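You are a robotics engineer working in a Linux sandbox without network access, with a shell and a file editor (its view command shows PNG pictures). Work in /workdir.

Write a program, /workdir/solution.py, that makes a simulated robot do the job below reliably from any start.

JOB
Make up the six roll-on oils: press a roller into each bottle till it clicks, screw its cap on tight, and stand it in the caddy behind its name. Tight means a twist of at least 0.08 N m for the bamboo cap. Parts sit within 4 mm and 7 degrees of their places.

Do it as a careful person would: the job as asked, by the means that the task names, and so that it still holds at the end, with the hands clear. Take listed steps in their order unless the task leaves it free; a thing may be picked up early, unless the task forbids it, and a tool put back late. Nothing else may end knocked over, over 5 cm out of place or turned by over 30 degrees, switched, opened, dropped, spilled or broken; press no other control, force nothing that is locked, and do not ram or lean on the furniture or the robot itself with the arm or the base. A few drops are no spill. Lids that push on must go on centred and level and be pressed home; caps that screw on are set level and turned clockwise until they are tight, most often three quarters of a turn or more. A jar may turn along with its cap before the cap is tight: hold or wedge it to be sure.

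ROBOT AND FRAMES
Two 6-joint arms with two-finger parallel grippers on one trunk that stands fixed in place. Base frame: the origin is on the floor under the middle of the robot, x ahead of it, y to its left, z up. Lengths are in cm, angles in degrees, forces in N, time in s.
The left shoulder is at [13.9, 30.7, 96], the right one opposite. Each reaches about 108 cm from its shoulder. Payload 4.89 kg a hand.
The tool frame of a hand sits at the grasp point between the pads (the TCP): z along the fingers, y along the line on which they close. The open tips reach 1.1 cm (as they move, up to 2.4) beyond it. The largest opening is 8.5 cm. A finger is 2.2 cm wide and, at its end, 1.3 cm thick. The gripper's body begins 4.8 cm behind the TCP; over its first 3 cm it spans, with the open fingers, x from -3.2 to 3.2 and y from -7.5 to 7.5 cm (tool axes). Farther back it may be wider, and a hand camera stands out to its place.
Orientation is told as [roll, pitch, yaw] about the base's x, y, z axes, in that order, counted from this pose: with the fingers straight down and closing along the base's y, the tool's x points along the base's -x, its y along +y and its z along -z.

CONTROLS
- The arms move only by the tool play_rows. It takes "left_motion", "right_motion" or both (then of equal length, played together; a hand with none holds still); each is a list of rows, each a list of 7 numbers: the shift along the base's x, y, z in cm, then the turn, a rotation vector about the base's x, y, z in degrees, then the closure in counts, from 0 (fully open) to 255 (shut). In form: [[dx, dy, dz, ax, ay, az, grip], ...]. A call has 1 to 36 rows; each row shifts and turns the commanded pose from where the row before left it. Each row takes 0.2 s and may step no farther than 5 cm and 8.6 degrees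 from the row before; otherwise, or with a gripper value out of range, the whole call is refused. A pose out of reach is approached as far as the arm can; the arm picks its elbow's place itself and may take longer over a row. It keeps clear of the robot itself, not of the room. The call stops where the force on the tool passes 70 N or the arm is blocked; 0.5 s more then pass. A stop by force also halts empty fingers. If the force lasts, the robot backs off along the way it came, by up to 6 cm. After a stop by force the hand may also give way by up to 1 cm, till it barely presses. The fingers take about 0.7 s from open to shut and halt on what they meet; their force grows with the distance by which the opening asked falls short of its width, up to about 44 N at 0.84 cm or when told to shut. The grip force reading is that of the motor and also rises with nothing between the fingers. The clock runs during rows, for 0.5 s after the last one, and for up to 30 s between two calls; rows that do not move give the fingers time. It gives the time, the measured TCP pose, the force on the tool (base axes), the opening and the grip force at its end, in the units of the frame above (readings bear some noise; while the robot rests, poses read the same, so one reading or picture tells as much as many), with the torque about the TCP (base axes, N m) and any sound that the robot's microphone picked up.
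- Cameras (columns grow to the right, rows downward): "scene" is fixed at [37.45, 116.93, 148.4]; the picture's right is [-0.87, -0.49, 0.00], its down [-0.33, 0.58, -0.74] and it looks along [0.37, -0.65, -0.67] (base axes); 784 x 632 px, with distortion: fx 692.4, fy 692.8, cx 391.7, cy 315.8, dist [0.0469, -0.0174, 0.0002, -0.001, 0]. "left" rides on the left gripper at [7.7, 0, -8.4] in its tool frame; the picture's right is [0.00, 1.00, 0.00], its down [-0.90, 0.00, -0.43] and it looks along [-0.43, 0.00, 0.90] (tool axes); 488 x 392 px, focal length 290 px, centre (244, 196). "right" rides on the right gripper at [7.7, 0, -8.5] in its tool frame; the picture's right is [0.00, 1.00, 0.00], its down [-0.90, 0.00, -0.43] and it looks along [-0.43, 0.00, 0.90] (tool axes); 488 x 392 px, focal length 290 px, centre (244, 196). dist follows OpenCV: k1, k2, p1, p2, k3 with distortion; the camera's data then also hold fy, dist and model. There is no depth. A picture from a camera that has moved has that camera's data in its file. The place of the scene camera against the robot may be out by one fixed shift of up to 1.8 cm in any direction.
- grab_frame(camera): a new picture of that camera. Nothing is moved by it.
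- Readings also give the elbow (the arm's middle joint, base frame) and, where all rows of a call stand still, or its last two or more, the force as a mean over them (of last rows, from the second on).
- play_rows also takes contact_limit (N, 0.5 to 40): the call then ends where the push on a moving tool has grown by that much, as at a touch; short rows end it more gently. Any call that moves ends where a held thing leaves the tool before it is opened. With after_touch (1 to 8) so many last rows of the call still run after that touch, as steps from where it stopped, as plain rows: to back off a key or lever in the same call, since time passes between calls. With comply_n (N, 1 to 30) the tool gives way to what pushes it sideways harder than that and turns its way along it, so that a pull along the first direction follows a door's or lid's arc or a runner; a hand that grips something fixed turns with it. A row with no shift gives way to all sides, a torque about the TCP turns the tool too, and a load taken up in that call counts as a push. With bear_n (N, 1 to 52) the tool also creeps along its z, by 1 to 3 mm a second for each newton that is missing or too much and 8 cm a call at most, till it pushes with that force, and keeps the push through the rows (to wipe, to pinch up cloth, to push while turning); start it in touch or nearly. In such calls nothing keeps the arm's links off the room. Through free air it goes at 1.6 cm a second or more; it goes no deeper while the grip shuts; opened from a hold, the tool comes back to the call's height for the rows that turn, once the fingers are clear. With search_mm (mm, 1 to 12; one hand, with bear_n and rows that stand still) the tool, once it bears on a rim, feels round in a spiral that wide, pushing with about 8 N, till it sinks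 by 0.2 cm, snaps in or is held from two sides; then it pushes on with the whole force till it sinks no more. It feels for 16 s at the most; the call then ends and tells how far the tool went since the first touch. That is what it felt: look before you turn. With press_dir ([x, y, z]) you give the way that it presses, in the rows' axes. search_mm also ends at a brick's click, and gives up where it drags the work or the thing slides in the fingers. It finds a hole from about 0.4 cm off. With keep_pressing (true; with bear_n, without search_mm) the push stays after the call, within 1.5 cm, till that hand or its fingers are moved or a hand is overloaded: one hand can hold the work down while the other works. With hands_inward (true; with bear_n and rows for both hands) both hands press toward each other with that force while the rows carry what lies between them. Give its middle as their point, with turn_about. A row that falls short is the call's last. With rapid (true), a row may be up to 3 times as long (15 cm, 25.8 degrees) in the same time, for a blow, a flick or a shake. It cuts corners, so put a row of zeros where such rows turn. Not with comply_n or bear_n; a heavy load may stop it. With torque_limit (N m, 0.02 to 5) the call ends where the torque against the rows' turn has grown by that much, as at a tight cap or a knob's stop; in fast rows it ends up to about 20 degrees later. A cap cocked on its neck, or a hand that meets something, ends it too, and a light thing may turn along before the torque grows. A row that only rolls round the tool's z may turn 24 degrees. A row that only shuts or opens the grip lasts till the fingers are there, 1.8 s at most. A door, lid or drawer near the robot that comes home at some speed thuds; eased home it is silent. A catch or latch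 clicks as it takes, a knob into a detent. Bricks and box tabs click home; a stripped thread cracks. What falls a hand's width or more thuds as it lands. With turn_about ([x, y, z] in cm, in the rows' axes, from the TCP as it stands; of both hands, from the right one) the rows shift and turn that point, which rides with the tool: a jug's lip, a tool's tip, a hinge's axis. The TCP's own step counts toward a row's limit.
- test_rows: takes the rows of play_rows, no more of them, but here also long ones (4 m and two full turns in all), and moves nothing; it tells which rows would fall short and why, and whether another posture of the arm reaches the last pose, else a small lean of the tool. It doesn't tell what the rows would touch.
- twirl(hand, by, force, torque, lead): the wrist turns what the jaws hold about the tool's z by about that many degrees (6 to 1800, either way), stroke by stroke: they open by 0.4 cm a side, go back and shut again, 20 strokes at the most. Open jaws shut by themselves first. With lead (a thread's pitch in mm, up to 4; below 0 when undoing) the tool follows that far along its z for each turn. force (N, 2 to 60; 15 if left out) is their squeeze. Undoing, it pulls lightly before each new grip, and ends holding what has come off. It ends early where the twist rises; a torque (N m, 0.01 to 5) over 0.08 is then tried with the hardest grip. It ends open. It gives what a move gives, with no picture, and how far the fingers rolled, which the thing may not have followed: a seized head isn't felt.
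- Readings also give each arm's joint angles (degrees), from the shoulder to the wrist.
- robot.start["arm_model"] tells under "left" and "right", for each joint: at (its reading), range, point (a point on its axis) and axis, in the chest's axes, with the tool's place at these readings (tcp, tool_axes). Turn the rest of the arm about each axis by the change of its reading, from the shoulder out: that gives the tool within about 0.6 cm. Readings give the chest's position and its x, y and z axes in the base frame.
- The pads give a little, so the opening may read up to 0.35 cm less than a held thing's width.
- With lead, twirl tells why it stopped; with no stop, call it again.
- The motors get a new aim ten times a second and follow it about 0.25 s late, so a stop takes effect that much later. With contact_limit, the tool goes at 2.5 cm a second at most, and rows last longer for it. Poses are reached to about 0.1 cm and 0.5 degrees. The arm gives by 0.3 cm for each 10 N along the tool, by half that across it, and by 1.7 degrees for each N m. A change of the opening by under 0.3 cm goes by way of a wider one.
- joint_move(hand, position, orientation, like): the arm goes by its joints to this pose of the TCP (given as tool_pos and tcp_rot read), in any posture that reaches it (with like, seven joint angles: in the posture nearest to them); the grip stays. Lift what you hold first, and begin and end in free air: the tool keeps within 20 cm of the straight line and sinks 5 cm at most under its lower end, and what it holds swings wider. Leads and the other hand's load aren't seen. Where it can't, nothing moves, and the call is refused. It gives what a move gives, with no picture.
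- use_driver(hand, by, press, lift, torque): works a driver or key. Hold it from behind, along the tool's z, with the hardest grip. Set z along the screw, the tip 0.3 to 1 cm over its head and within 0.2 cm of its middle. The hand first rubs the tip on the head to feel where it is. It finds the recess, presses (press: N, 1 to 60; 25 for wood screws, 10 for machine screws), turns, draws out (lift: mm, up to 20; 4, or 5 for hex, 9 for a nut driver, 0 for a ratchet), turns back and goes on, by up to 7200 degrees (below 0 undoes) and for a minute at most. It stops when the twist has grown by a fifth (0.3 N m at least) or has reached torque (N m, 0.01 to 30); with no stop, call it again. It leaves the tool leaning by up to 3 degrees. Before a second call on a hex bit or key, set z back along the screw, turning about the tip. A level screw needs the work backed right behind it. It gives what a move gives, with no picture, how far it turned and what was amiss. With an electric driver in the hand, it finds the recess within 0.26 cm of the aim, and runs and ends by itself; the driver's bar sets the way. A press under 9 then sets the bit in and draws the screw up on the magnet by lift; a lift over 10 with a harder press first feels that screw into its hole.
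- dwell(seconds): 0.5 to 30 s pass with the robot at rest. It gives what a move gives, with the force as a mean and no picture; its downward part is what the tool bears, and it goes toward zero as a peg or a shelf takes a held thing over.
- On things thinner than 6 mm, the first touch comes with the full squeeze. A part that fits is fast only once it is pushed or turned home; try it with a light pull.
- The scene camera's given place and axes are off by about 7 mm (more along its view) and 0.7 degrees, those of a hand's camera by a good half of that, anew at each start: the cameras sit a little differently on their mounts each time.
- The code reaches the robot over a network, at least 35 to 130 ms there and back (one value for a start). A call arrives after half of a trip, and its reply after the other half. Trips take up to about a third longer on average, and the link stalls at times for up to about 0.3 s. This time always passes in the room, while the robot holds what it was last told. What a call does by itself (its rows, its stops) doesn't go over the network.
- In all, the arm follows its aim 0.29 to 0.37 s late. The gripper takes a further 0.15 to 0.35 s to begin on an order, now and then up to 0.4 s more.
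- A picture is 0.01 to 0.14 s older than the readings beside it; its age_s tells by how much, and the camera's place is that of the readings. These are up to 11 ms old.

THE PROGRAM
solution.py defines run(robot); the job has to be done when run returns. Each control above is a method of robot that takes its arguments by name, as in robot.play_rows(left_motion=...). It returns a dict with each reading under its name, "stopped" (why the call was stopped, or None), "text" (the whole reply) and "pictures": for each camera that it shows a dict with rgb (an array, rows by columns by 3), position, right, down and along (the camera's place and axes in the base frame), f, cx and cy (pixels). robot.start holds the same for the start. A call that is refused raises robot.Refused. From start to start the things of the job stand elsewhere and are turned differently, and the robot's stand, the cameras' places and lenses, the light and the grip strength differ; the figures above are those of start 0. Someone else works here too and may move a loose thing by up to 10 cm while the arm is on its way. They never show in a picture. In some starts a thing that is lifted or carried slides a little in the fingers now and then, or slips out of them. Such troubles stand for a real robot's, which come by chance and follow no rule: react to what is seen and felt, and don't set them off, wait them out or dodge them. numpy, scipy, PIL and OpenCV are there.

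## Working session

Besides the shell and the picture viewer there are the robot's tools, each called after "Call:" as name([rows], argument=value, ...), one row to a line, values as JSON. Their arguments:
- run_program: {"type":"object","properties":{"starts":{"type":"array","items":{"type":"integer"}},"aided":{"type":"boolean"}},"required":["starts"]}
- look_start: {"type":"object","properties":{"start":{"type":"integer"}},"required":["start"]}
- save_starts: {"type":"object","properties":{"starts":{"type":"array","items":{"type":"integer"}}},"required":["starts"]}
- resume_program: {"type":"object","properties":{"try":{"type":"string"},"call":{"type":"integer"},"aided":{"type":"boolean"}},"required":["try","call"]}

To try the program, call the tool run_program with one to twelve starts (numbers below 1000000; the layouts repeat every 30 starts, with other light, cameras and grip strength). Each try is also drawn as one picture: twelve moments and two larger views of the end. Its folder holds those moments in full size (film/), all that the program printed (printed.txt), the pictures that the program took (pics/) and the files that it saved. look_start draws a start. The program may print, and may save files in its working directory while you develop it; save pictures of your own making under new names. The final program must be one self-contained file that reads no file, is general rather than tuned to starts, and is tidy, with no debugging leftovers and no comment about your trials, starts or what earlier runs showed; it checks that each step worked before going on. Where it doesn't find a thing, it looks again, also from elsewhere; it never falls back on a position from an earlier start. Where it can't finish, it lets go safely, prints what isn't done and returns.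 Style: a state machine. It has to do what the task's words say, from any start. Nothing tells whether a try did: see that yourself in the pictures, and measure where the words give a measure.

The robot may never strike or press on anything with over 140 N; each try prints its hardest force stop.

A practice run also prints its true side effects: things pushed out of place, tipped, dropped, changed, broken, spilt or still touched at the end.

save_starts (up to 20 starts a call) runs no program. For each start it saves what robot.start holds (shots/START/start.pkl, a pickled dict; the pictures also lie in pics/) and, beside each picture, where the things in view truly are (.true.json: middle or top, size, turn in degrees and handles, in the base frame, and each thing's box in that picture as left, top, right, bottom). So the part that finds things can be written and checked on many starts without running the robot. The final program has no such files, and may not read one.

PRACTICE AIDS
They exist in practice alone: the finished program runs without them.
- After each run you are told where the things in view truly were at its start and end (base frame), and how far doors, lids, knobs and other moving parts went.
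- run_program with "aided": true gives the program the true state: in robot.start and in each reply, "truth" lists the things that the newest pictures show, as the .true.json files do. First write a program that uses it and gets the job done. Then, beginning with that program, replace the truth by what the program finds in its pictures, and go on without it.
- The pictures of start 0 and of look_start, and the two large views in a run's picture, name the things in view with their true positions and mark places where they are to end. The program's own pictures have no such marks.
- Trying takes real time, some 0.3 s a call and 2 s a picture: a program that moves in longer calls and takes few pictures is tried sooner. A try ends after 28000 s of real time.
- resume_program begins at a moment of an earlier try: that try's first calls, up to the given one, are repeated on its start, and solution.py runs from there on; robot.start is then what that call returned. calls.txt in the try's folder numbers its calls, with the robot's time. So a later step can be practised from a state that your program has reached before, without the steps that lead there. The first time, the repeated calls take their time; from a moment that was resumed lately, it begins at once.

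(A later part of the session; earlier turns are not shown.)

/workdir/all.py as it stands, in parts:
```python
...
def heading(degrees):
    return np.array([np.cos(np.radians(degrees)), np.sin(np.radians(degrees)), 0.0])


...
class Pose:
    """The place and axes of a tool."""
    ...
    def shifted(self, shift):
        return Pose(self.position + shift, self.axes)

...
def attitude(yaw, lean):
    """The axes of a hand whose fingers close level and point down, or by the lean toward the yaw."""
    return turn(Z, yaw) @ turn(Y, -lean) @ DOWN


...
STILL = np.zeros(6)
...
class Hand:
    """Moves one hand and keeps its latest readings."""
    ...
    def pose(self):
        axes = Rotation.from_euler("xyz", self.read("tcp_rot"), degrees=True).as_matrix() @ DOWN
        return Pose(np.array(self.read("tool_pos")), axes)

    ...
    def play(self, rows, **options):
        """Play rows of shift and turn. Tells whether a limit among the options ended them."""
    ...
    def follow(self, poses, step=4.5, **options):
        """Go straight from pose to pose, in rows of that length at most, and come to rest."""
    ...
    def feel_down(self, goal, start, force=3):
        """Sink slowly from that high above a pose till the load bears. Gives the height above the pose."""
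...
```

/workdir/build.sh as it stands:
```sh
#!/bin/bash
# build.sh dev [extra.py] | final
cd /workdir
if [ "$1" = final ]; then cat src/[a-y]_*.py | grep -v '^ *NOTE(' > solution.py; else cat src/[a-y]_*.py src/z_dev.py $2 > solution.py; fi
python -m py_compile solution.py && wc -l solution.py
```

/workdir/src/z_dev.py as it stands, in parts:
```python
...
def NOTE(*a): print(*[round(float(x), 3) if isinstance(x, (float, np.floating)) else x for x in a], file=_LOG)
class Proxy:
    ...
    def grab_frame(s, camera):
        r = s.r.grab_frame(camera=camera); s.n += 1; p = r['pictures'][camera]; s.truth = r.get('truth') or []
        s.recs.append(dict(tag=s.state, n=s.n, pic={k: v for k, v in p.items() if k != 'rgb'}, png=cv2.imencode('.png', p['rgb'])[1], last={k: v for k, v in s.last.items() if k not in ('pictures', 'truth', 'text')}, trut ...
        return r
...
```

```bash
cd /workdir && cat runs/012_start1/log.txt | cut -c1-330 | sed 's/stopped in row/sir/; s/the force on the tool changed by as much as was asked; the commanded pose is now the measured one/FORCE/'
```

```text
TRUTH [('red ro', [63.7, 21.0, 77.7], 0), ('roller', [63.7, 21.0, 81.7], 0)]
== force 0.2 0
  #2 t226.7 l 3r [63.85, 20.92, 87.09] [-0.1, 0.2, -0.2] F [-0.5, -0.2, -1.0] Tz 0.03 w 2.55 35.2 {'contact_limit': 4} 
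  #3 t227.8 l 2r [63.85, 20.92, 87.09] [-0.1, 0.2, -0.2] F [0.4, 0.1, 0.5] Tz 0.03 w 2.55 35.2  
  #4 t228.9 l 2r [63.86, 21.06, 87.11] [-0.1, 0.1, -0.2] F [-0.8, 0.4, 0.0] Tz -0.03 w 2.55 35.2  
  #5 t233.2 l 26r [63.87, 21.07, 84.81] [-0.1, 0.2, -0.2] F [-1.3, 0.5, 0.0] Tz 0.0 w 2.55 34.7 {'contact_limit': 3} ["sir 18 (left hand): the force on the tool changed by as much as was asked; the commanded pose now lies on the row's line, as far "]
FEEL None 0.31 xy [-0.03  0.07] lean 0 click False
  #6 t235.5 l 8r [63.91, 21.03, 84.42] [-0.2, 0.3, -0.2] F [-3.9, -1.3, 7.1] Tz -0.04 w 2.55 35.2 {'bear_n': 6} 
  #7 t237.9 l 8r [63.9, 21.0, 84.41] [-0.1, 0.2, -0.2] F [-3.0, -0.1, 8.7] Tz -0.03 w 2.55 34.9 {'bear_n': 10} 
RESULT [ 0.2   0.   -0.09] [-0.1  0.2 -0.2]
  #8 t239.2 l 3r [63.97, 21.13, 87.0] [-0.1, 0.2, -0.2] F [0.1, 0.6, 0.4] Tz 0.02 w 2.55 34.4  
TRUTH [('red ro', [63.7, 21.0, 77.7], 1), ('roller', [63.7, 21.0, 81.8], 1)]
== force 0.3 90
  #10 t240.8 l 4r [63.62, 21.28, 87.11] [-0.1, 0.2, 0.3] F [0.2, 0.0, -0.2] Tz 0.0 w 2.55 35.1  
  #11 t242.2 l 3r [63.68, 21.33, 86.99] [0.1, -0.3, -0.2] F [0.6, -0.3, -0.3] Tz 0.0 w 2.55 34.3 {'contact_limit': 4} 
  #12 t243.3 l 2r [63.75, 21.24, 87.1] [0.1, -0.3, -0.2] F [0.0, -0.2, -0.5] Tz -0.02 w 2.55 34.8  
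  #13 t247.2 l 26r [63.77, 21.23, 85.04] [0.1, -0.3, -0.2] F [0.7, -0.5, -0.4] Tz -0.01 w 2.55 35.2 {'contact_limit': 3} ["sir 16 (left hand): the force on the tool changed by as much as was asked; the commanded pose now lies on the row's line, as far "]
FEEL None 0.54 xy [ 0.07 -0.07] lean 0 click False
  #14 t249.5 l 8r [63.79, 21.17, 84.47] [-0.2, -0.2, -0.2] F [0.0, -3.8, 6.1] Tz 0.02 w 2.55 34.7 {'bear_n': 6} 
  #15 t251.8 l 8r [63.78, 21.16, 84.46] [-0.1, -0.3, -0.2] F [0.1, -3.5, 9.3] Tz 0.02 w 2.55 34.7 {'bear_n': 10} 
RESULT [ 0.08  0.16 -0.04] [-0.1 -0.3 -0.2]
  #16 t253.2 l 3r [63.87, 21.32, 87.0] [0.1, -0.3, -0.2] F [-0.3, 0.8, 0.1] Tz -0.02 w 2.55 34.5  
TRUTH [('red ro', [63.7, 21.0, 77.7], 1), ('roller', [63.7, 21.1, 81.8], 1)]
== force 0.45 225
  #18 t254.8 l 4r [63.3, 20.58, 87.1] [-0.1, 0.2, 0.3] F [-0.1, 0.2, -0.8] Tz -0.01 w 2.55 35.1  
  #19 t256.2 l 3r [63.4, 20.76, 87.09] [0.1, -0.3, -0.2] F [-0.6, -0.6, -1.6] Tz 0.02 w 2.55 34.6 {'contact_limit': 4} 
  #20 t257.3 l 2r [63.38, 20.68, 87.08] [0.1, -0.3, -0.2] F [1.8, -0.5, 0.5] Tz -0.02 w 2.55 34.5  
  #21 t259.6 l 26r [63.38, 20.68, 86.28] [0.2, -0.3, -0.2] F [0.4, -0.1, -0.4] Tz 0.0 w 2.55 35.0 {'contact_limit': 3} ["sir 8 (left hand): the force on the tool changed by as much as was asked; the commanded pose now lies on the row's line, as far a"]
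FEEL None 1.78 xy [-0. -0.] lean 0 click False
  #22 t261.9 l 8r [63.5, 20.72, 86.1] [0.3, -0.5, -0.2] F [1.9, 1.7, 4.7] Tz -0.01 w 2.55 35.1 {'bear_n': 6} 
  #23 t264.3 l 8r [63.51, 20.8, 85.87] [0.4, -0.6, -0.2] F [2.0, 3.9, 9.4] Tz 0.0 w 2.55 35.2 {'bear_n': 10} 
RESULT [-0.19 -0.2   1.37] [ 0.4 -0.6 -0.2]
  #24 t265.6 l 3r [63.29, 20.65, 88.47] [0.1, 0.0, -0.2] F [0.6, 0.1, -2.0] Tz 0.0 w 2.55 35.1  
TRUTH [('red ro', [63.6, 21.1, 77.7], 1), ('roller', [63.7, 21.1, 81.8], 1)]
== comply 0.2 0
  #26 t267.7 l 6r [63.97, 21.07, 87.06] [0.1, 0.0, -0.2] F [-0.1, 0.2, -0.2] Tz -0.02 w 2.55 34.9 {'contact_limit': 4} 
  #27 t268.8 l 2r [63.87, 20.99, 87.04] [0.1, 0.0, -0.2] F [0.8, 0.5, -0.6] Tz 0.0 w 2.55 34.8  
  #28 t272.6 l 26r [63.91, 20.99, 84.98] [0.2, 0.0, -0.2] F [-1.0, -0.2, 0.3] Tz 0.02 w 2.55 35.0 {'contact_limit': 3} ["sir 16 (left hand): the force on the tool changed by as much as was asked; the commanded pose now lies on the row's line, as far "]
FEEL None 0.48 xy [ 0.01 -0.01] lean 0 click False
  #29 t275.5 l 20r [63.85, 21.02, 84.47] [0.0, 0.0, -0.2] F [0.3, 0.3, 1.7] Tz 0.01 w 2.52 34.9 {'comply_n': 1, 'contact_limit': 10} ["sir 12 (left hand): the force on the tool changed by as much as was asked; the commanded pose now lies on the row's line, as far "]
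RESULT [ 0.15  0.02 -0.03] [ 0.   0.  -0.2]
  #30 t276.8 l 3r [63.91, 20.89, 87.46] [0.1, 0.0, -0.2] F [0.2, -0.7, -0.1] Tz -0.03 w 2.52 34.6  
TRUTH [('red ro', [63.7, 21.0, 77.7], 1), ('roller', [63.8, 21.0, 81.8], 1)]
== comply 0.3 90
  #32 t278.4 l 4r [63.74, 21.35, 87.08] [0.1, 0.0, -0.2] F [0.6, 0.3, 0.0] Tz 0.02 w 2.52 34.7 {'contact_limit': 4} 
  #33 t280.9 l 26r [63.65, 21.32, 86.06] [0.1, 0.0, -0.2] F [-0.1, -0.9, 0.4] Tz 0.01 w 2.52 35.0 {'contact_limit': 3} ["sir 10 (left hand): the force on the tool changed by as much as was asked; the commanded pose now lies on the row's line, as far "]
FEEL None 1.56 xy [-0.05  0.02] lean 0 click False
  #34 t285.7 l 20r [63.8, 21.18, 84.48] [-0.6, 0.0, -0.2] F [-1.0, -1.1, 9.9] Tz 0.01 w 2.52 34.9 {'comply_n': 1, 'contact_limit': 10} 
RESULT [ 0.1   0.18 -0.02] [-0.6  0.  -0.2]
  #35 t287.0 l 3r [63.81, 21.24, 87.07] [-0.5, -0.1, -0.1] F [-0.3, -0.1, 0.4] Tz -0.03 w 2.52 35.0  
TRUTH [('red ro', [63.7, 21.0, 77.7], 1), ('roller', [63.8, 21.0, 81.8], 1)]
== comply 0.45 225
  #37 t288.6 l 4r [63.38, 20.59, 87.13] [-0.1, 0.1, -0.1] F [-0.2, 0.1, -0.3] Tz 0.02 w 2.52 34.8  
  #38 t290.0 l 3r [63.41, 20.72, 87.1] [-0.1, 0.1, 0.4] F [-0.1, -0.6, 0.0] Tz 0.01 w 2.52 34.8 {'contact_limit': 4} 
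  #39 t292.4 l 26r [63.49, 20.76, 86.17] [0.0, 0.0, 0.4] F [2.1, 1.8, 0.3] Tz -0.01 w 2.52 34.5 {'contact_limit': 3} ["sir 9 (left hand): the force on the tool changed by as much as was asked; the commanded pose now lies on the row's line, as far a"]
FEEL None 1.67 xy [0.11 0.08] lean 0 click False
  #40 t294.8 l 20r [63.58, 20.82, 85.86] [0.5, -0.7, 0.4] F [1.0, 1.5, 1.7] Tz 0.01 w 2.52 35.1 {'comply_n': 1, 'contact_limit': 10} ["sir 10 (left hand): the force on the tool changed by as much as was asked; the commanded pose now lies on the row's line, as far "]
RESULT [-0.12 -0.18  1.36] [ 0.5 -0.7  0.4]
  #41 t296.2 l 3r [63.65, 20.8, 88.85] [0.4, -0.6, 0.4] F [0.0, 0.6, 0.7] Tz 0.01 w 2.52 34.5  
TRUTH [('red ro', [63.6, 21.0, 77.7], 1), ('roller', [63.6, 21.0, 81.7], 1)]
== search 0.2 0
  #43 t298.2 l 6r [63.87, 20.95, 87.1] [0.1, -0.2, -0.1] F [0.7, 0.6, 0.1] Tz 0.01 w 2.52 34.9 {'contact_limit': 4} 
  #44 t302.2 l 26r [63.79, 20.97, 84.98] [0.1, -0.2, -0.1] F [-0.7, -0.6, 0.8] Tz 0.0 w 2.52 34.5 {'contact_limit': 3} ["sir 17 (left hand): the force on the tool changed by as much as was asked; the commanded pose now lies on the row's line, as far "]
FEEL None 0.48 xy [-0.11 -0.03] lean 0 click False
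  #45 t311.7 l 4r [64.0, 20.87, 84.56] [0.0, 0.8, -0.1] F [-0.6, 0.8, 0.7] Tz -0.04 w 2.52 34.6 {'bear_n': 5, 'search_mm': 5, 'press_dir': [0, 0, -1]} ['the left tool went since the first touch: [0.15, -0.11, -0.43]', 'sir 4 (left hand): it sank and bears again, or is held from two sides; the commanded pose is now the
RESULT [ 0.3  -0.13  0.06] [ 0.   0.8 -0.1]
  #46 t313.1 l 3r [63.92, 20.89, 87.41] [-0.1, 0.9, -0.1] F [1.1, -0.3, -0.6] Tz 0.01 w 2.52 34.4  
TRUTH [('red ro', [63.7, 20.9, 77.7], 1), ('roller', [63.8, 20.9, 81.8], 1)]
== search 0.3 90
  #48 t314.7 l 4r [63.74, 21.26, 87.13] [0.1, 0.0, -0.1] F [0.5, -0.3, -0.7] Tz 0.01 w 2.52 34.5 {'contact_limit': 4} 
  #49 t317.6 l 26r [63.74, 21.29, 85.88] [0.0, -0.1, -0.1] F [0.2, -1.2, 0.3] Tz -0.01 w 2.52 34.9 {'contact_limit': 3} ["sir 12 (left hand): the force on the tool changed by as much as was asked; the commanded pose now lies on the row's line, as far "]
FEEL None 1.38 xy [ 0.04 -0.01] lean 0 click False
  #50 t323.6 l 4r [63.91, 20.92, 84.34] [0.1, 0.4, -0.2] F [0.2, 0.4, 0.0] Tz 0.0 w 2.52 34.9 {'bear_n': 5, 'search_mm': 5, 'press_dir': [0, 0, -1]} ['the left tool went since the first touch: [0.14, -0.36, -1.5]', 'sir 4 (left hand): it sank and bears again, or is held from two sides; the commanded pose is now the me
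RESULT [ 0.21 -0.08 -0.16] [ 0.1  0.4 -0.2]
  #51 t325.0 l 3r [63.91, 21.04, 87.24] [0.1, 0.5, -0.2] F [-0.5, -0.5, 0.4] Tz -0.01 w 2.52 34.8  
TRUTH [('red ro', [63.7, 20.9, 77.7], 1), ('roller', [63.8, 20.9, 81.8], 1)]
== search 0.2 270
  #53 t326.4 l 3r [63.71, 20.73, 87.17] [0.0, -0.2, -0.2] F [-0.1, 1.0, -0.8] Tz -0.04 w 2.52 34.6 {'contact_limit': 4} 
  #54 t327.6 l 2r [63.71, 20.74, 87.17] [0.0, -0.2, -0.2] F [-0.1, -0.5, -0.5] Tz 0.0 w 2.52 34.9  
  #55 t328.7 l 2r [63.67, 20.78, 87.04] [0.0, -0.2, -0.2] F [-1.2, -0.2, 0.1] Tz 0.01 w 2.52 35.1  
  #56 t331.8 l 26r [63.7, 20.84, 85.64] [0.0, -0.3, -0.2] F [1.9, -0.1, -0.5] Tz -0.02 w 2.52 35.2 {'contact_limit': 3} ["sir 12 (left hand): the force on the tool changed by as much as was asked; the commanded pose now lies on the row's line, as far "]
FEEL None 1.14 xy [0.   0.04] lean 0 click False
  #57 t342.9 l 4r [63.94, 21.08, 84.35] [-0.3, 0.6, -0.3] F [0.9, -0.6, 0.9] Tz -0.01 w 2.52 35.1 {'bear_n': 5, 'search_mm': 5, 'press_dir': [0, 0, -1]} ['the left tool went since the first touch: [0.27, 0.25, -0.41]', 'sir 4 (left hand): it sank and bears again, or is held from two sides; the commanded pose is now th
RESULT [ 0.24  0.08 -0.15] [-0.3  0.6 -0.3]
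  #58 t344.3 l 3r [63.89, 21.08, 87.39] [-0.3, 0.7, -0.2] F [-0.4, -0.7, -0.1] Tz 0.02 w 2.52 34.6  
TRUTH [('red ro', [63.8, 21.1, 77.7], 1), ('roller', [63.8, 21.1, 81.8], 1)]
== search 0.45 225
  #60 t345.9 l 4r [63.38, 20.63, 87.09] [0.1, 0.0, -0.2] F [-0.5, 0.1, 0.3] Tz 0.02 w 2.52 35.2 {'contact_limit': 4} 
  #61 t348.4 l 26r [63.48, 20.67, 86.08] [0.1, -0.1, -0.3] F [-0.2, 0.5, 1.1] Tz 0.0 w 2.52 34.9 {'contact_limit': 3} ["sir 9 (left hand): the force on the tool changed by as much as was asked; the commanded pose now lies on the row's line, as far a"]
FEEL None 1.58 xy [ 0.1  -0.01] lean 0 click False
  #62 t357.0 l 4r [63.75, 21.0, 84.4] [0.4, -1.0, -0.3] F [0.3, -0.1, 1.3] Tz 0.01 w 2.52 34.4 {'bear_n': 5, 'search_mm': 5, 'press_dir': [0, 0, -1]} ['the left tool went since the first touch: [0.3, 0.36, -1.68]', 'sir 4 (left hand): it sank and bears again, or is held from two sides; the commanded pose is now the me
RESULT [ 0.05  0.   -0.1 ] [ 0.4 -1.  -0.3]
  #63 t358.4 l 3r [63.81, 21.02, 87.43] [0.4, -1.0, -0.2] F [0.1, 0.2, -0.4] Tz 0.01 w 2.52 34.7  
TRUTH [('red ro', [63.7, 21.1, 77.7], 0), ('roller', [63.7, 21.0, 81.7], 0)]
== search 0.6 135
  #65 t360.0 l 4r [63.28, 21.43, 87.15] [-0.2, -0.1, -0.3] F [0.2, -0.7, 0.5] Tz 0.0 w 2.52 34.6 {'contact_limit': 4} 
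  #66 t362.3 l 26r [63.3, 21.42, 86.19] [-0.2, -0.2, -0.3] F [1.1, -0.8, 0.0] Tz -0.01 w 2.52 34.9 {'contact_limit': 3} ["sir 9 (left hand): the force on the tool changed by as much as was asked; the commanded pose now lies on the row's line, as far a"]
FEEL None 1.69 xy [ 0.02 -0.  ] lean 0 click False
  #67 t371.4 l 4r [63.7, 21.0, 84.45] [-0.1, -0.8, -0.2] F [0.4, -0.2, 1.0] Tz 0.0 w 2.52 34.8 {'bear_n': 5, 'search_mm': 5, 'press_dir': [0, 0, -1]} ['the left tool went since the first touch: [0.44, -0.41, -1.75]', 'sir 4 (left hand): it sank and bears again, or is held from two sides; the commanded pose is now the 
RESULT [ 0.    0.   -0.05] [-0.1 -0.8 -0.2]
  #68 t372.8 l 3r [63.73, 20.86, 87.43] [-0.1, -0.8, -0.2] F [-0.2, -0.1, -0.4] Tz -0.02 w 2.52 34.8  
TRUTH [('red ro', [63.7, 21.1, 77.7], 1), ('roller', [63.7, 21.0, 81.7], 1)]
```

```bash
cd /workdir && grep -E "^  #(149|15[0-9]) " runs/011_start1/log.txt | cut -c1-130; cat > /tmp/x1.py <<'E'
def run(robot):
    p = Proxy(robot); h = Hand(p, 'left'); h.closure = 255
    base = Pose(np.array([93.93, 63.62, 85.0]), attitude(15, 5))
    def truth():
        p.grab_frame('left')
        NOTE('TRUTH', [(t['name'][:6], t['centre'], t['tilt']) for t in p.truth if (abs(t['centre'][0] - 94) < 2 and abs(t['centre'][1] - 63.8) < 2) or 'caddy' in t['name']])
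    truth()
    for method, r, way in [('force', .25, 0), ('force', .3, 90), ('force', .45, 225), ('search', .25, 0), ('search', .3, 90), ('search', .3, 270), ('search', .45, 225), ('search', .6, 135), ('search', .7, 0), ('search', .7, 270)]:
        goal = base.shifted(r * heading(way))
        NOTE('==', method, r, way)
        ht = h.feel_down(goal, 3.0)
        if method == 'force':
            h.play([STILL] * 8, bear_n=6, press_dir=[0, 0, -1])
            h.play([STILL] * 8, bear_n=10, press_dir=[0, 0, -1])
        else:
            h.play([STILL] * 4, bear_n=5, search_mm=6, press_dir=[0, 0, -1])
        NOTE('RESULT', h.pose.position - base.position, h.pose.angles)
        truth()
        h.follow([h.pose.shifted(Z * 3)])
E
./build.sh dev /tmp/x1.py
```

```text
  #149 t345.6 l 4r [94.14, 64.04, 88.0] [0.3, -5.2, 15.0] F [0.3, -0.3, -1.1] Tz 0.01 w 2.51 34.7  
  #150 t346.9 l 3r [94.27, 64.09, 88.06] [0.3, -5.2, 15.0] F [-0.8, 0.0, -0.8] Tz -0.01 w 2.51 34.7 {'contact_limit': 4} 
  #151 t349.2 l 29r [94.19, 64.17, 87.2] [0.3, -5.2, 15.0] F [0.5, 0.5, 0.4] Tz 0.0 w 2.51 34.4 {'contact_limit': 3} ["stopped in 
  #152 t350.7 l 4r [93.9, 63.48, 87.99] [-0.3, -5.1, 15.1] F [0.1, 0.0, -0.6] Tz 0.01 w 2.51 34.6  
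  #153 t352.1 l 3r [93.99, 63.51, 88.03] [0.2, -4.9, 14.5] F [-0.5, 0.5, -0.2] Tz -0.03 w 2.51 34.7 {'contact_limit': 4} 
  #154 t357.2 l 29r [93.97, 63.63, 85.02] [0.3, -5.0, 14.5] F [-1.0, 0.6, 1.4] Tz -0.01 w 2.51 34.6 {'contact_limit': 3} ["stopped
  #155 t358.6 l 1r [94.02, 63.55, 85.0] [0.3, -5.0, 14.5] F [-0.2, 0.7, -1.1] Tz -0.01 w 3.5 0.2  
  #156 t363.8 l 19r [76.61, 44.82, 89.07] [-0.1, 0.1, -98.2] F [-0.7, 0.0, -0.8] Tz -0.05 w 3.5 0.1  
  #157 t365.6 l 1r [76.61, 44.83, 89.07] [-0.1, 0.1, -98.2] F [-0.1, 0.3, -0.6] Tz 0.0 w 8.5 0.1  
  #159 t370.1 l 18r [74.95, 42.58, 89.01] [0.0, 0.0, 11.8] F [0.4, 0.0, 0.1] Tz 0.02 w 8.5 0.0  
1474 solution.py
```

Call:
resume_program(try="011_start1", call=139, aided=true)

```text
start 1: the program ran to its end; ended at 469 s after 61 calls; force stops 0; side effects: ro cap4 is still touched; picture: runs/013_start1/film.png
truly, at the start (base frame, cm): walnut oil caddy middle [93.2, 49.8, 75.6], turned -89.0 degrees; red roll-on bottle middle [83.0, 38.3, 77.7], turned -101.0 degrees; orange roll-on bottle middle [75.3, 69.3, 77.7], turned -91.0 degrees; yellow roll-on bottle middle [76.4, 43.0, 77.7], turned 74.0 degrees; green roll-on bottle middle [75.5, 35.8, 77.7], turned -84.0 degrees; blue roll-on bottle middle [73.6, 49.6, 77.7], turned -78.0 degrees; purple roll-on bottle middle [72.1, 56.0, 77.7], turned -49.0 degrees; roller insert middle [91.7, 71.8, 75.1], turned -22.0 degrees; bamboo cap middle [70.0, 39.4, 75.6], turned -72.0 degrees; roller insert middle [68.3, 60.4, 75.1], turned -44.0 degrees; bamboo cap middle [68.7, 29.7, 75.6], turned -54.0 degrees; roller insert middle [81.1, 51.2, 75.1], turned 96.0 degrees; bamboo cap middle [74.7, 13.1, 75.6], turned 104.0 degrees; roller insert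 middle [66.1, 87.7, 75.1], turned 47.0 degrees; bamboo cap middle [77.8, 30.3, 75.6], turned -63.0 degrees; roller insert middle [87.5, 74.2, 75.1], turned -26.0 degrees
truly, at the end (base frame, cm): walnut oil caddy middle [93.2, 49.8, 75.6], turned -89.0 degrees; red roll-on bottle middle [94.3, 62.9, 83.7], turned -62.0 degrees; orange roll-on bottle middle [75.3, 69.3, 77.7], turned -91.0 degrees; yellow roll-on bottle middle [76.4, 43.0, 77.7], turned 74.0 degrees; green roll-on bottle middle [75.5, 35.8, 77.7], turned -84.0 degrees; blue roll-on bottle middle [73.6, 49.6, 77.7], turned -78.0 degrees; purple roll-on bottle middle [72.1, 56.0, 77.7], turned -49.0 degrees; bamboo cap middle [70.0, 39.4, 75.6], turned -72.0 degrees; roller insert middle [68.3, 60.4, 75.1], turned -44.0 degrees; bamboo cap middle [68.7, 29.7, 75.6], turned -54.0 degrees; roller insert middle [81.1, 51.2, 75.1], turned 96.0 degrees; bamboo cap middle [74.7, 13.1, 75.6], turned 104.0 degrees; roller insert middle [66.1, 87.7, 75.1], turned 47.0 degrees; bamboo cap middle [77.8, 30.3, 75.6], turned -63.0 degrees; roller insert middle [87.5, 74.2, 75.1], turned -26.0 degrees; bamboo cap middle [94.7, 62.9, 87.8], turned 30.0 degrees
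```

```bash
cd /workdir && cat runs/013_start1/log.txt | grep -vE "^  #[0-9]+ t[0-9.]+ l [234]r .* w [0-9. ]+(\{'contact_limit': 4\} )?$" | sed 's/stopped in row/sir/; s/the force on the tool changed by as much as was asked.*/FORCE/; s/; the commanded pose is now the measured one//; s/.press_dir.: .0, 0, -1.//' | cut -c1-330 
```

```text
TRUTH [('walnut', [93.2, 49.8, 75.6], 0), ('red ro', [94.3, 63.8, 81.8], 0), ('roller', [94.3, 63.8, 85.8], 0)]
== force 0.25 0
  #2 t325.1 l 5r [94.15, 63.66, 87.98] [0.2, -5.0, 14.9] F [-0.5, -0.2, -1.6] Tz 0.03 w 2.59 35.2 {'contact_limit': 4} 
  #3 t329.6 l 29r [94.13, 63.6, 85.53] [0.2, -5.0, 15.0] F [-0.1, -1.1, 1.0] Tz -0.03 w 2.59 35.0 {'contact_limit': 3} ["sir 20 (left hand): FORCE
FEEL None 0.53 xy [-0.05 -0.02] lean 5 click False
  #4 t331.9 l 8r [94.14, 63.61, 85.52] [0.2, -5.1, 15.0] F [-0.5, -0.4, 5.8] Tz -0.02 w 2.59 35.4 {'bear_n': 6, } 
  #5 t334.3 l 8r [94.17, 63.67, 85.49] [0.2, -5.2, 15.0] F [-0.6, 1.0, 9.4] Tz 0.01 w 2.59 34.6 {'bear_n': 10, } 
RESULT [0.24 0.05 0.49] [ 0.2 -5.2 15. ]
TRUTH [('walnut', [93.2, 49.8, 75.6], 0), ('red ro', [94.3, 63.8, 78.7], 1), ('roller', [94.3, 63.7, 82.8], 1)]
== force 0.3 90
  #11 t341.8 l 29r [93.96, 63.82, 87.42] [-0.4, -5.2, 15.2] F [-0.3, -0.1, 0.0] Tz -0.03 w 2.59 35.2 {'contact_limit': 3} ["sir 7 (left hand): FORCE
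FEEL None 2.42 xy [ 0.03 -0.1 ] lean 5 click False
  #12 t344.1 l 8r [93.95, 63.84, 87.39] [-0.4, -5.3, 15.1] F [1.1, -3.2, 4.4] Tz 0.0 w 2.59 34.8 {'bear_n': 6, } 
  #13 t346.5 l 8r [93.92, 63.87, 85.47] [-0.3, -5.2, 15.1] F [0.1, -1.9, 7.9] Tz 0.03 w 2.59 34.8 {'bear_n': 10, } 
RESULT [-0.01  0.25  0.47] [-0.3 -5.2 15.1]
TRUTH [('walnut', [93.2, 49.8, 75.6], 0), ('red ro', [94.2, 63.9, 78.7], 1), ('roller', [94.1, 63.9, 82.7], 1)]
== force 0.45 225
  #18 t352.3 l 29r [93.62, 63.32, 87.68] [-0.1, -5.1, 15.1] F [0.1, 0.0, 1.0] Tz 0.01 w 2.59 34.8 {'contact_limit': 3} ["sir 6 (left hand): FORCE
FEEL None 2.68 xy [0.01 0.02] lean 5 click False
  #19 t354.6 l 8r [93.62, 63.32, 87.67] [-0.1, -5.1, 15.1] F [-0.2, 0.2, 5.1] Tz -0.02 w 2.59 35.0 {'bear_n': 6, } 
  #20 t357.0 l 8r [93.61, 63.31, 87.67] [-0.1, -5.4, 15.1] F [0.4, -0.4, 9.2] Tz 0.02 w 2.55 35.0 {'bear_n': 10, } 
RESULT [-0.32 -0.31  2.67] [-0.1 -5.4 15.1]
TRUTH [('walnut', [93.2, 49.8, 75.6], 0), ('red ro', [93.8, 63.4, 80.9], 1), ('roller', [93.8, 63.4, 84.9], 1)]
== search 0.25 0
  #23 t360.6 l 7r [94.19, 63.57, 87.94] [-0.1, -5.1, 15.1] F [-0.4, 0.1, -1.4] Tz -0.02 w 2.55 34.6 {'contact_limit': 4} 
  #24 t362.4 l 29r [94.22, 63.56, 87.46] [0.1, -5.0, 15.1] F [-0.4, 1.4, 0.1] Tz -0.02 w 2.55 35.1 {'contact_limit': 3} ["sir 6 (left hand): FORCE
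FEEL None 2.46 xy [ 0.04 -0.06] lean 5 click False
  #25 t367.2 l 4r [94.21, 63.6, 85.5] [0.3, -5.1, 15.1] F [-1.2, 0.0, 0.0] Tz -0.03 w 2.55 34.3 {'bear_n': 5, 'search_mm': 6, } ['the left tool went since the first touch: [0.01, 0.01, -1.98]', 'sir 4 (left hand): it sank and bears again, or is held from two sides']
RESULT [ 0.28 -0.02  0.5 ] [ 0.3 -5.1 15.1]
TRUTH [('walnut', [93.2, 49.8, 75.6], 0), ('red ro', [94.3, 63.7, 78.7], 1), ('roller', [94.4, 63.7, 82.8], 1)]
== search 0.3 90
  #32 t375.6 l 29r [94.0, 63.84, 87.38] [0.2, -5.2, 15.1] F [0.3, 0.5, -0.8] Tz -0.03 w 2.55 34.5 {'contact_limit': 3} ["sir 7 (left hand): FORCE
FEEL None 2.38 xy [ 0.07 -0.08] lean 5 click False
  #33 t379.6 l 4r [94.01, 63.84, 85.48] [-0.4, -5.0, 15.1] F [0.1, -0.4, 0.6] Tz -0.01 w 2.55 34.8 {'bear_n': 5, 'search_mm': 6, } ['the left tool went since the first touch: [0.02, -0.02, -1.87]', 'sir 4 (left hand): it sank and bears again, or is held from two sides']
RESULT [0.08 0.22 0.48] [-0.4 -5.  15.1]
TRUTH [('walnut', [93.2, 49.8, 75.6], 0), ('red ro', [94.2, 63.9, 78.7], 0), ('roller', [94.2, 63.9, 82.7], 0)]
== search 0.3 270
  #38 t385.5 l 29r [93.96, 63.41, 87.55] [0.3, -5.0, 15.1] F [-0.4, 0.7, 0.8] Tz 0.0 w 2.55 34.9 {'contact_limit': 3} ["sir 6 (left hand): FORCE
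FEEL None 2.55 xy [0.03 0.09] lean 5 click False
  #39 t392.6 l 4r [93.9, 63.45, 85.49] [0.9, -5.8, 15.0] F [0.1, 1.1, 0.6] Tz -0.02 w 2.55 34.2 {'bear_n': 5, 'search_mm': 6, } ['the left tool went since the first touch: [-0.01, 0.11, -2.08]', 'sir 4 (left hand): it sank and bears again, or is held from two sides']
RESULT [-0.03 -0.17  0.49] [ 0.9 -5.8 15. ]
TRUTH [('walnut', [93.2, 49.8, 75.6], 0), ('red ro', [94.2, 63.7, 78.7], 2), ('roller', [94.1, 63.6, 82.8], 2)]
== search 0.45 225
  #43 t397.3 l 29r [93.55, 63.23, 87.66] [0.0, -4.9, 15.1] F [0.7, 0.2, -0.3] Tz 0.03 w 2.55 34.5 {'contact_limit': 3} ["sir 5 (left hand): FORCE
FEEL None 2.66 xy [-0.06 -0.07] lean 5 click False
  #44 t414.6 l 4r [93.17, 63.59, 87.49] [-0.4, -4.7, 15.1] F [-0.5, -2.9, 6.7] Tz 0.03 w 2.5 35.2 {'bear_n': 5, 'search_mm': 6, } ['the left tool went since the first touch: [-0.37, 0.34, -0.2]']
RESULT [-0.76 -0.03  2.49] [-0.4 -4.7 15.1]
TRUTH [('walnut', [93.2, 49.8, 75.6], 0), ('red ro', [93.4, 63.6, 80.9], 1), ('roller', [93.3, 63.6, 85.0], 1)]
== search 0.6 135
  #47 t418.2 l 7r [93.49, 64.06, 87.97] [-0.2, -5.1, 15.1] F [0.0, 0.2, -1.3] Tz -0.01 w 2.5 34.9 {'contact_limit': 4} 
  #48 t420.4 l 29r [93.62, 63.96, 87.33] [-0.3, -5.2, 15.1] F [0.3, -1.4, 0.0] Tz -0.02 w 2.5 34.3 {'contact_limit': 3} ["sir 8 (left hand): FORCE
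FEEL None 2.33 xy [ 0.11 -0.08] lean 5 click False
  #49 t427.7 l 4r [93.87, 63.93, 85.26] [-0.2, -4.2, 15.1] F [1.3, -0.8, 0.8] Tz -0.01 w 2.5 34.3 {'bear_n': 5, 'search_mm': 6, } ['the left tool went since the first touch: [0.28, -0.04, -2.06]', 'sir 4 (left hand): it sank and bears again, or is held from two sides']
RESULT [-0.06  0.31  0.26] [-0.2 -4.2 15.1]
TRUTH [('walnut', [93.2, 49.8, 75.6], 0), ('red ro', [94.1, 63.9, 78.7], 1), ('roller', [94.0, 64.0, 82.8], 1)]
== search 0.7 0
  #53 t432.8 l 29r [94.65, 63.65, 87.43] [0.1, -5.0, 15.0] F [0.1, 0.2, 0.7] Tz 0.06 w 2.5 35.0 {'contact_limit': 3} ["sir 8 (left hand): FORCE
FEEL None 2.43 xy [0.02 0.03] lean 5 click False
  #54 t445.1 l 4r [94.21, 63.71, 85.22] [0.7, -4.2, 15.0] F [-1.1, 0.7, 1.1] Tz -0.03 w 2.5 35.0 {'bear_n': 5, 'search_mm': 6, } ['the left tool went since the first touch: [-0.43, 0.08, -2.19]', 'sir 4 (left hand): it sank and bears again, or is held from two sides']
RESULT [0.28 0.09 0.22] [ 0.7 -4.2 15. ]
TRUTH [('walnut', [93.2, 49.8, 75.6], 0), ('red ro', [94.3, 63.8, 78.7], 1), ('roller', [94.4, 63.8, 82.8], 1)]
== search 0.7 270
  #58 t450.1 l 29r [93.87, 62.88, 87.44] [-0.1, -5.1, 15.1] F [-0.1, 0.1, 0.2] Tz 0.02 w 2.5 34.9 {'contact_limit': 3} ["sir 7 (left hand): FORCE
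FEEL None 2.44 xy [-0.06 -0.04] lean 5 click False
  #59 t467.5 l 4r [94.41, 63.15, 87.33] [1.3, -5.1, 15.0] F [-2.5, 4.9, 4.5] Tz 0.0 w 2.5 34.4 {'bear_n': 5, 'search_mm': 6, } ['the left tool went since the first touch: [0.55, 0.28, -0.09]']
RESULT [ 0.48 -0.47  2.33] [ 1.3 -5.1 15. ]
TRUTH [('walnut', [93.2, 49.8, 75.6], 0), ('red ro', [94.2, 63.4, 80.9], 5), ('roller', [94.5, 63.3, 84.9], 5)]
```

```bash
cd /workdir && sh() { sed -E 's/stopped in row/sir/; s/the force on the tool changed by as much as was asked.*/FORCE/; s/; the commanded pose is now the measured one//; s/array//g' | cut -c1-${1:-200}; }; n=$(grep -n "MISHAP seat_cap" runs/011_start6/log.txt | head -1 | cut -d: -f1); sed -n "$((n-16)),$((n))p" runs/011_start6/log.txt | sh; echo; n=$(grep -n "MISHAP seat_cap" runs/011_start5/log.txt | head -1 | cut -d: -f1); sed -n "$((n-16)),$((n))p" runs/011_start5/log.txt | sh; echo;  n=$(grep -n "^screw 1830" runs/011_start6/log.txt | head -1 | cut -d: -f1); sed -n "$((n-48)),$((n-15))p" runs/011_start6/log.txt | sh
```

```text
  #71 t189.4 l 2r [64.0, 15.99, 85.58] [0.1, 0.3, 0.0] F [0.4, -0.5, -0.5] Tz 0.02 w 1.51 26.3  
  #72 t192.8 l 19r [64.08, 15.97, 84.16] [0.1, 0.3, 0.0] F [0.0, -0.2, 1.3] Tz 0.02 w 1.51 27.3 {'contact_limit': 8} ['heard: snap', "sir 14 (left hand): FORCE
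FEEL roller 0.03 xy [ 0.05 -0.01] lean 0 click True
  #73 t194.2 l 1r [63.99, 15.99, 84.13] [0.1, 0.3, 0.0] F [0.5, 0.3, -0.1] Tz -0.02 w 2.58 0.2  
== inspect call 73 purple ('cap', '', ([83.3 , 26.32, 75.52]))
  #74 t198.7 l 18r [83.89, 24.6, 86.96] [0.1, 0.1, 108.1] F [0.9, 0.2, -0.4] Tz 0.0 w 2.58 0.1  
  #75 t200.4 l 1r [83.89, 24.6, 86.96] [0.1, 0.1, 108.1] F [0.4, -0.5, -0.5] Tz -0.01 w 8.53 0.2  
  #77 t204.9 l 18r [81.55, 26.45, 86.8] [-0.1, 0.1, -1.9] F [0.1, -0.4, -0.5] Tz -0.01 w 8.53 0.1  
  #79 t209.4 l 18r [83.8, 27.94, 86.96] [0.1, -0.4, -111.5] F [0.5, -0.9, 0.2] Tz -0.05 w 8.53 0.2  
FOUND ('cap', '', ([83.27, 26.32, 75.52]), 0, ('bamboo', 'err', ([ 0.07,  0.02, -0.08]), 'tilt', 0)) cpu 1.27
== seat_cap call 80 purple ('cap', '', ([83.27, 26.32, 75.52]))
  #81 t215.1 l 18r [83.31, 26.29, 81.19] [0.1, 0.0, -0.2] F [0.1, 0.2, 0.3] Tz 0.04 w 8.53 0.0  
  #82 t216.6 l 1r [83.31, 26.29, 81.19] [0.1, 0.0, -0.2] F [-0.6, 0.7, 0.6] Tz 0.02 w 3.89 0.1  
  #83 t219.4 l 10r [83.36, 26.33, 77.76] [0.1, 0.0, -0.2] F [0.4, -0.1, -0.5] Tz -0.01 w 3.89 0.0 {'contact_limit': 4} 
  #84 t220.5 l 2r [83.27, 26.35, 77.61] [0.1, 0.0, -0.2] F [-0.5, 0.0, 0.0] Tz -0.01 w 3.89 0.0  
  #85 t222.0 l 1r [83.27, 26.35, 77.61] [0.1, 0.0, -0.2] F [-0.2, -0.6, 0.5] Tz 0.02 w 0.0 22.2  
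!! MISHAP seat_cap Mishap("the left fingers didn't close on a cap")

  #288 t710.0 r 22r [62.98, 17.38, 77.27] [0.4, 81.7, -149.7] F [-0.5, 0.3, -0.3] Tz -0.03 w 4.57 0.1 {'contact_limit': 4} 
  #289 t711.2 r 2r [62.93, 17.48, 77.33] [0.4, 81.7, -149.7] F [-0.6, -0.1, 0.1] Tz -0.02 w 4.65 0.0  
  #290 t713.4 r 1r [62.93, 17.47, 77.33] [-0.5, 81.9, -150.6] F [-0.5, 0.1, -0.5] Tz 0.02 w 2.55 36.1  
WORK [63.93 18.04 77.66]
== inspect call 290 red ('cap', '', ([83.03, 29.05, 75.51]))
  #291 t716.8 l 12r [83.46, 30.71, 86.84] [-0.3, 0.1, -110.0] F [-0.6, 0.2, 0.5] Tz 0.01 w 3.77 0.1  
  #292 t718.5 l 1r [83.47, 30.72, 86.83] [-0.3, 0.1, -110.0] F [-0.1, -0.5, -0.1] Tz 0.03 w 8.51 0.0  
  #294 t723.1 l 18r [81.23, 29.04, 87.11] [-0.1, 0.0, 0.4] F [0.4, 0.2, 0.1] Tz -0.01 w 8.51 0.0  
  #296 t727.6 l 18r [83.57, 27.33, 86.91] [0.1, -0.1, 110.4] F [-0.3, 0.2, -0.4] Tz 0.01 w 8.51 0.2  
FOUND ('cap', '', ([83.  , 29.08, 75.51]), 0, ('bamboo', 'err', ([ 0.  , -0.02, -0.09]), 'tilt', 0)) cpu 1.671
== seat_cap call 297 red ('cap', '', ([83.  , 29.08, 75.51]))
  #298 t733.8 l 18r [83.1, 29.04, 81.32] [0.2, 0.0, -0.1] F [1.5, -1.4, 0.0] Tz 0.01 w 8.51 0.1  
  #299 t736.0 l 1r [83.1, 29.04, 81.33] [0.2, 0.0, -0.1] F [-0.7, 0.3, 0.6] Tz 0.0 w 3.92 0.0  
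  #300 t738.8 l 10r [82.98, 28.98, 77.64] [0.2, 0.0, -0.1] F [-0.4, 0.3, -0.6] Tz 0.01 w 3.92 0.0 {'contact_limit': 4} 
  #301 t740.0 l 2r [83.04, 29.08, 77.64] [0.1, 0.0, -0.1] F [-0.3, 0.3, -0.1] Tz 0.03 w 3.92 0.0  
  #302 t741.6 l 1r [83.04, 29.09, 77.64] [-0.3, 0.3, -0.1] F [0.3, -1.1, -0.2] Tz 0.0 w 0.0 28.4  
!! MISHAP seat_cap Mishap("the left fingers didn't close on a cap")

  #145 t372.1 l 19r [85.66, 35.54, 81.33] [0.0, 0.1, 0.4] F [0.0, 0.0, -0.7] Tz 0.0 w 8.51 0.1  
  #146 t373.9 l 1r [85.66, 35.54, 81.34] [0.0, 0.1, 0.3] F [0.6, -0.5, 0.5] Tz -0.02 w 3.91 0.0  
  #147 t376.6 l 10r [85.85, 35.5, 77.62] [0.0, -0.2, -0.1] F [-0.2, 0.5, 0.0] Tz -0.04 w 3.91 0.1 {'contact_limit': 4} 
  #148 t377.8 l 2r [85.68, 35.62, 77.71] [0.0, -0.2, -0.1] F [0.5, 0.4, 0.6] Tz -0.05 w 3.91 0.1  
  #149 t379.3 l 1r [85.68, 35.61, 77.7] [0.0, -0.2, -0.1] F [-0.9, -0.4, 0.5] Tz 0.0 w 2.55 26.7  
  #150 t383.2 l 15r [64.06, 15.93, 87.32] [0.0, 0.0, 14.9] F [0.1, -0.3, 0.3] Tz -0.02 w 2.55 27.0  
  #151 t384.5 l 3r [64.03, 15.82, 87.25] [-0.1, -0.5, 14.9] F [0.2, 0.4, -0.4] Tz 0.0 w 2.55 26.2 {'contact_limit': 4} 
  #152 t388.9 l 26r [64.03, 15.76, 84.58] [-0.1, -0.5, 14.9] F [0.1, 0.7, 0.1] Tz 0.0 w 2.55 26.6 {'contact_limit': 3} ["sir 19 (left hand): FORCE
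FEEL cap -0.02 xy [-0.01 -0.1 ] lean 0 click True
  #153 t390.4 l 1r [64.03, 15.76, 84.58] [-0.1, -0.5, 14.9] F [-0.1, -0.1, -1.1] Tz 0.01 w 3.66 0.0  
== screw_cap call 153 purple ('cap', '', ([85.7 , 35.58, 75.52]))
  #154 t395.6 l 21r [64.08, 15.83, 93.56] [0.2, -0.1, 140.6] F [0.3, 0.1, -0.1] Tz -0.01 w 3.68 0.0  
  #155 t396.5 l 1r [64.08, 15.83, 93.56] [0.2, -0.1, 140.6] F [-0.5, 0.3, -0.8] Tz 0.02 w 3.68 0.0  
  #156 t401.2 l 20r [64.07, 15.82, 84.57] [0.0, 0.1, 140.2] F [-0.4, -0.6, 0.0] Tz -0.01 w 3.65 0.0 {'contact_limit': 4} 
  #157 t402.6 l 1r [64.04, 15.84, 84.58] [0.1, 0.2, 140.2] F [0.2, -2.3, 0.2] Tz -0.03 w 2.58 15.0  
  #158 t406.4 l 14r [64.07, 15.83, 84.32] [-0.2, 0.1, -165.2] F [-0.7, -0.8, 2.5] Tz 0.02 w 2.58 15.2 {'bear_n': 4, 'torque_limit': 0.2} 
  #159 t408.2 l 1r [64.06, 15.81, 84.21] [-0.2, 0.1, -164.8] F [0.3, -0.2, 0.3] Tz -0.01 w 3.61 0.1  
  #160 t411.7 l 14r [64.07, 15.84, 84.22] [0.1, 0.0, 140.7] F [0.9, 0.4, -0.5] Tz 0.03 w 3.61 0.0  
  #161 t412.9 l 2r [64.07, 15.91, 84.32] [0.1, 0.0, 140.6] F [0.3, 0.2, -0.2] Tz 0.0 w 3.61 0.0  
  #162 t414.2 l 1r [64.01, 15.83, 84.22] [0.0, 0.3, 140.6] F [-1.0, -1.2, 0.1] Tz -0.01 w 2.59 15.7  
  #163 t418.1 l 14r [64.01, 15.84, 83.96] [0.0, 0.1, -164.9] F [-0.9, -2.9, 3.7] Tz 0.01 w 2.59 16.1 {'bear_n': 4, 'torque_limit': 0.2} 
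  #164 t419.9 l 1r [64.0, 15.83, 83.96] [0.2, 0.1, -165.0] F [0.0, 0.6, 0.0] Tz 0.0 w 3.61 0.0  
  #165 t423.4 l 14r [63.98, 15.86, 83.81] [0.2, 0.2, 140.6] F [0.0, 0.7, 0.1] Tz -0.02 w 3.61 0.1  
  #166 t424.6 l 2r [64.09, 15.86, 84.03] [0.2, 0.1, 140.4] F [-1.0, 0.0, 0.0] Tz 0.02 w 3.61 0.0  
  #167 t426.0 l 1r [64.08, 15.84, 84.03] [0.1, 0.2, 140.8] F [-1.4, -1.8, -0.4] Tz 0.0 w 2.6 16.1  
  #168 t432.0 l 14r [64.14, 15.81, 83.13] [-0.1, 0.2, -164.3] F [0.6, -0.6, 2.6] Tz 0.02 w 2.56 15.4 {'bear_n': 4, 'torque_limit': 0.2} 
  #169 t433.6 l 1r [64.12, 15.82, 83.08] [-0.1, 0.2, -164.3] F [0.1, 0.2, 0.0] Tz -0.01 w 3.59 0.2  
  #170 t437.1 l 14r [64.14, 15.85, 83.04] [0.0, 0.2, 140.2] F [1.0, 0.5, 0.1] Tz -0.01 w 3.59 0.2  
  #171 t438.2 l 2r [64.05, 15.85, 83.84] [0.0, 0.2, 140.1] F [-1.2, 0.1, 1.2] Tz 0.02 w 3.59 0.1  
  #172 t439.4 l 2r [64.04, 15.85, 83.84] [0.0, 0.2, 140.1] F [0.7, -0.4, -0.2] Tz -0.01 w 3.59 0.1  
  #173 t440.5 l 2r [64.13, 15.86, 84.07] [0.0, 0.2, 140.1] F [0.2, 0.1, 0.6] Tz -0.01 w 3.59 0.1  
  #174 t442.1 l 1r [64.1, 15.83, 84.07] [0.2, 0.2, 140.1] F [-1.0, -1.2, 0.1] Tz 0.0 w 2.57 13.7  
  #175 t448.1 l 14r [64.11, 15.83, 82.93] [-0.2, 0.3, -164.7] F [0.0, -1.1, 1.6] Tz 0.02 w 2.57 13.0 {'bear_n': 4, 'torque_limit': 0.2} 
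  #176 t449.4 l 1r [64.09, 15.84, 82.91] [-0.2, 0.3, -164.6] F [0.6, 0.4, -0.7] Tz 0.05 w 3.63 0.0  
```

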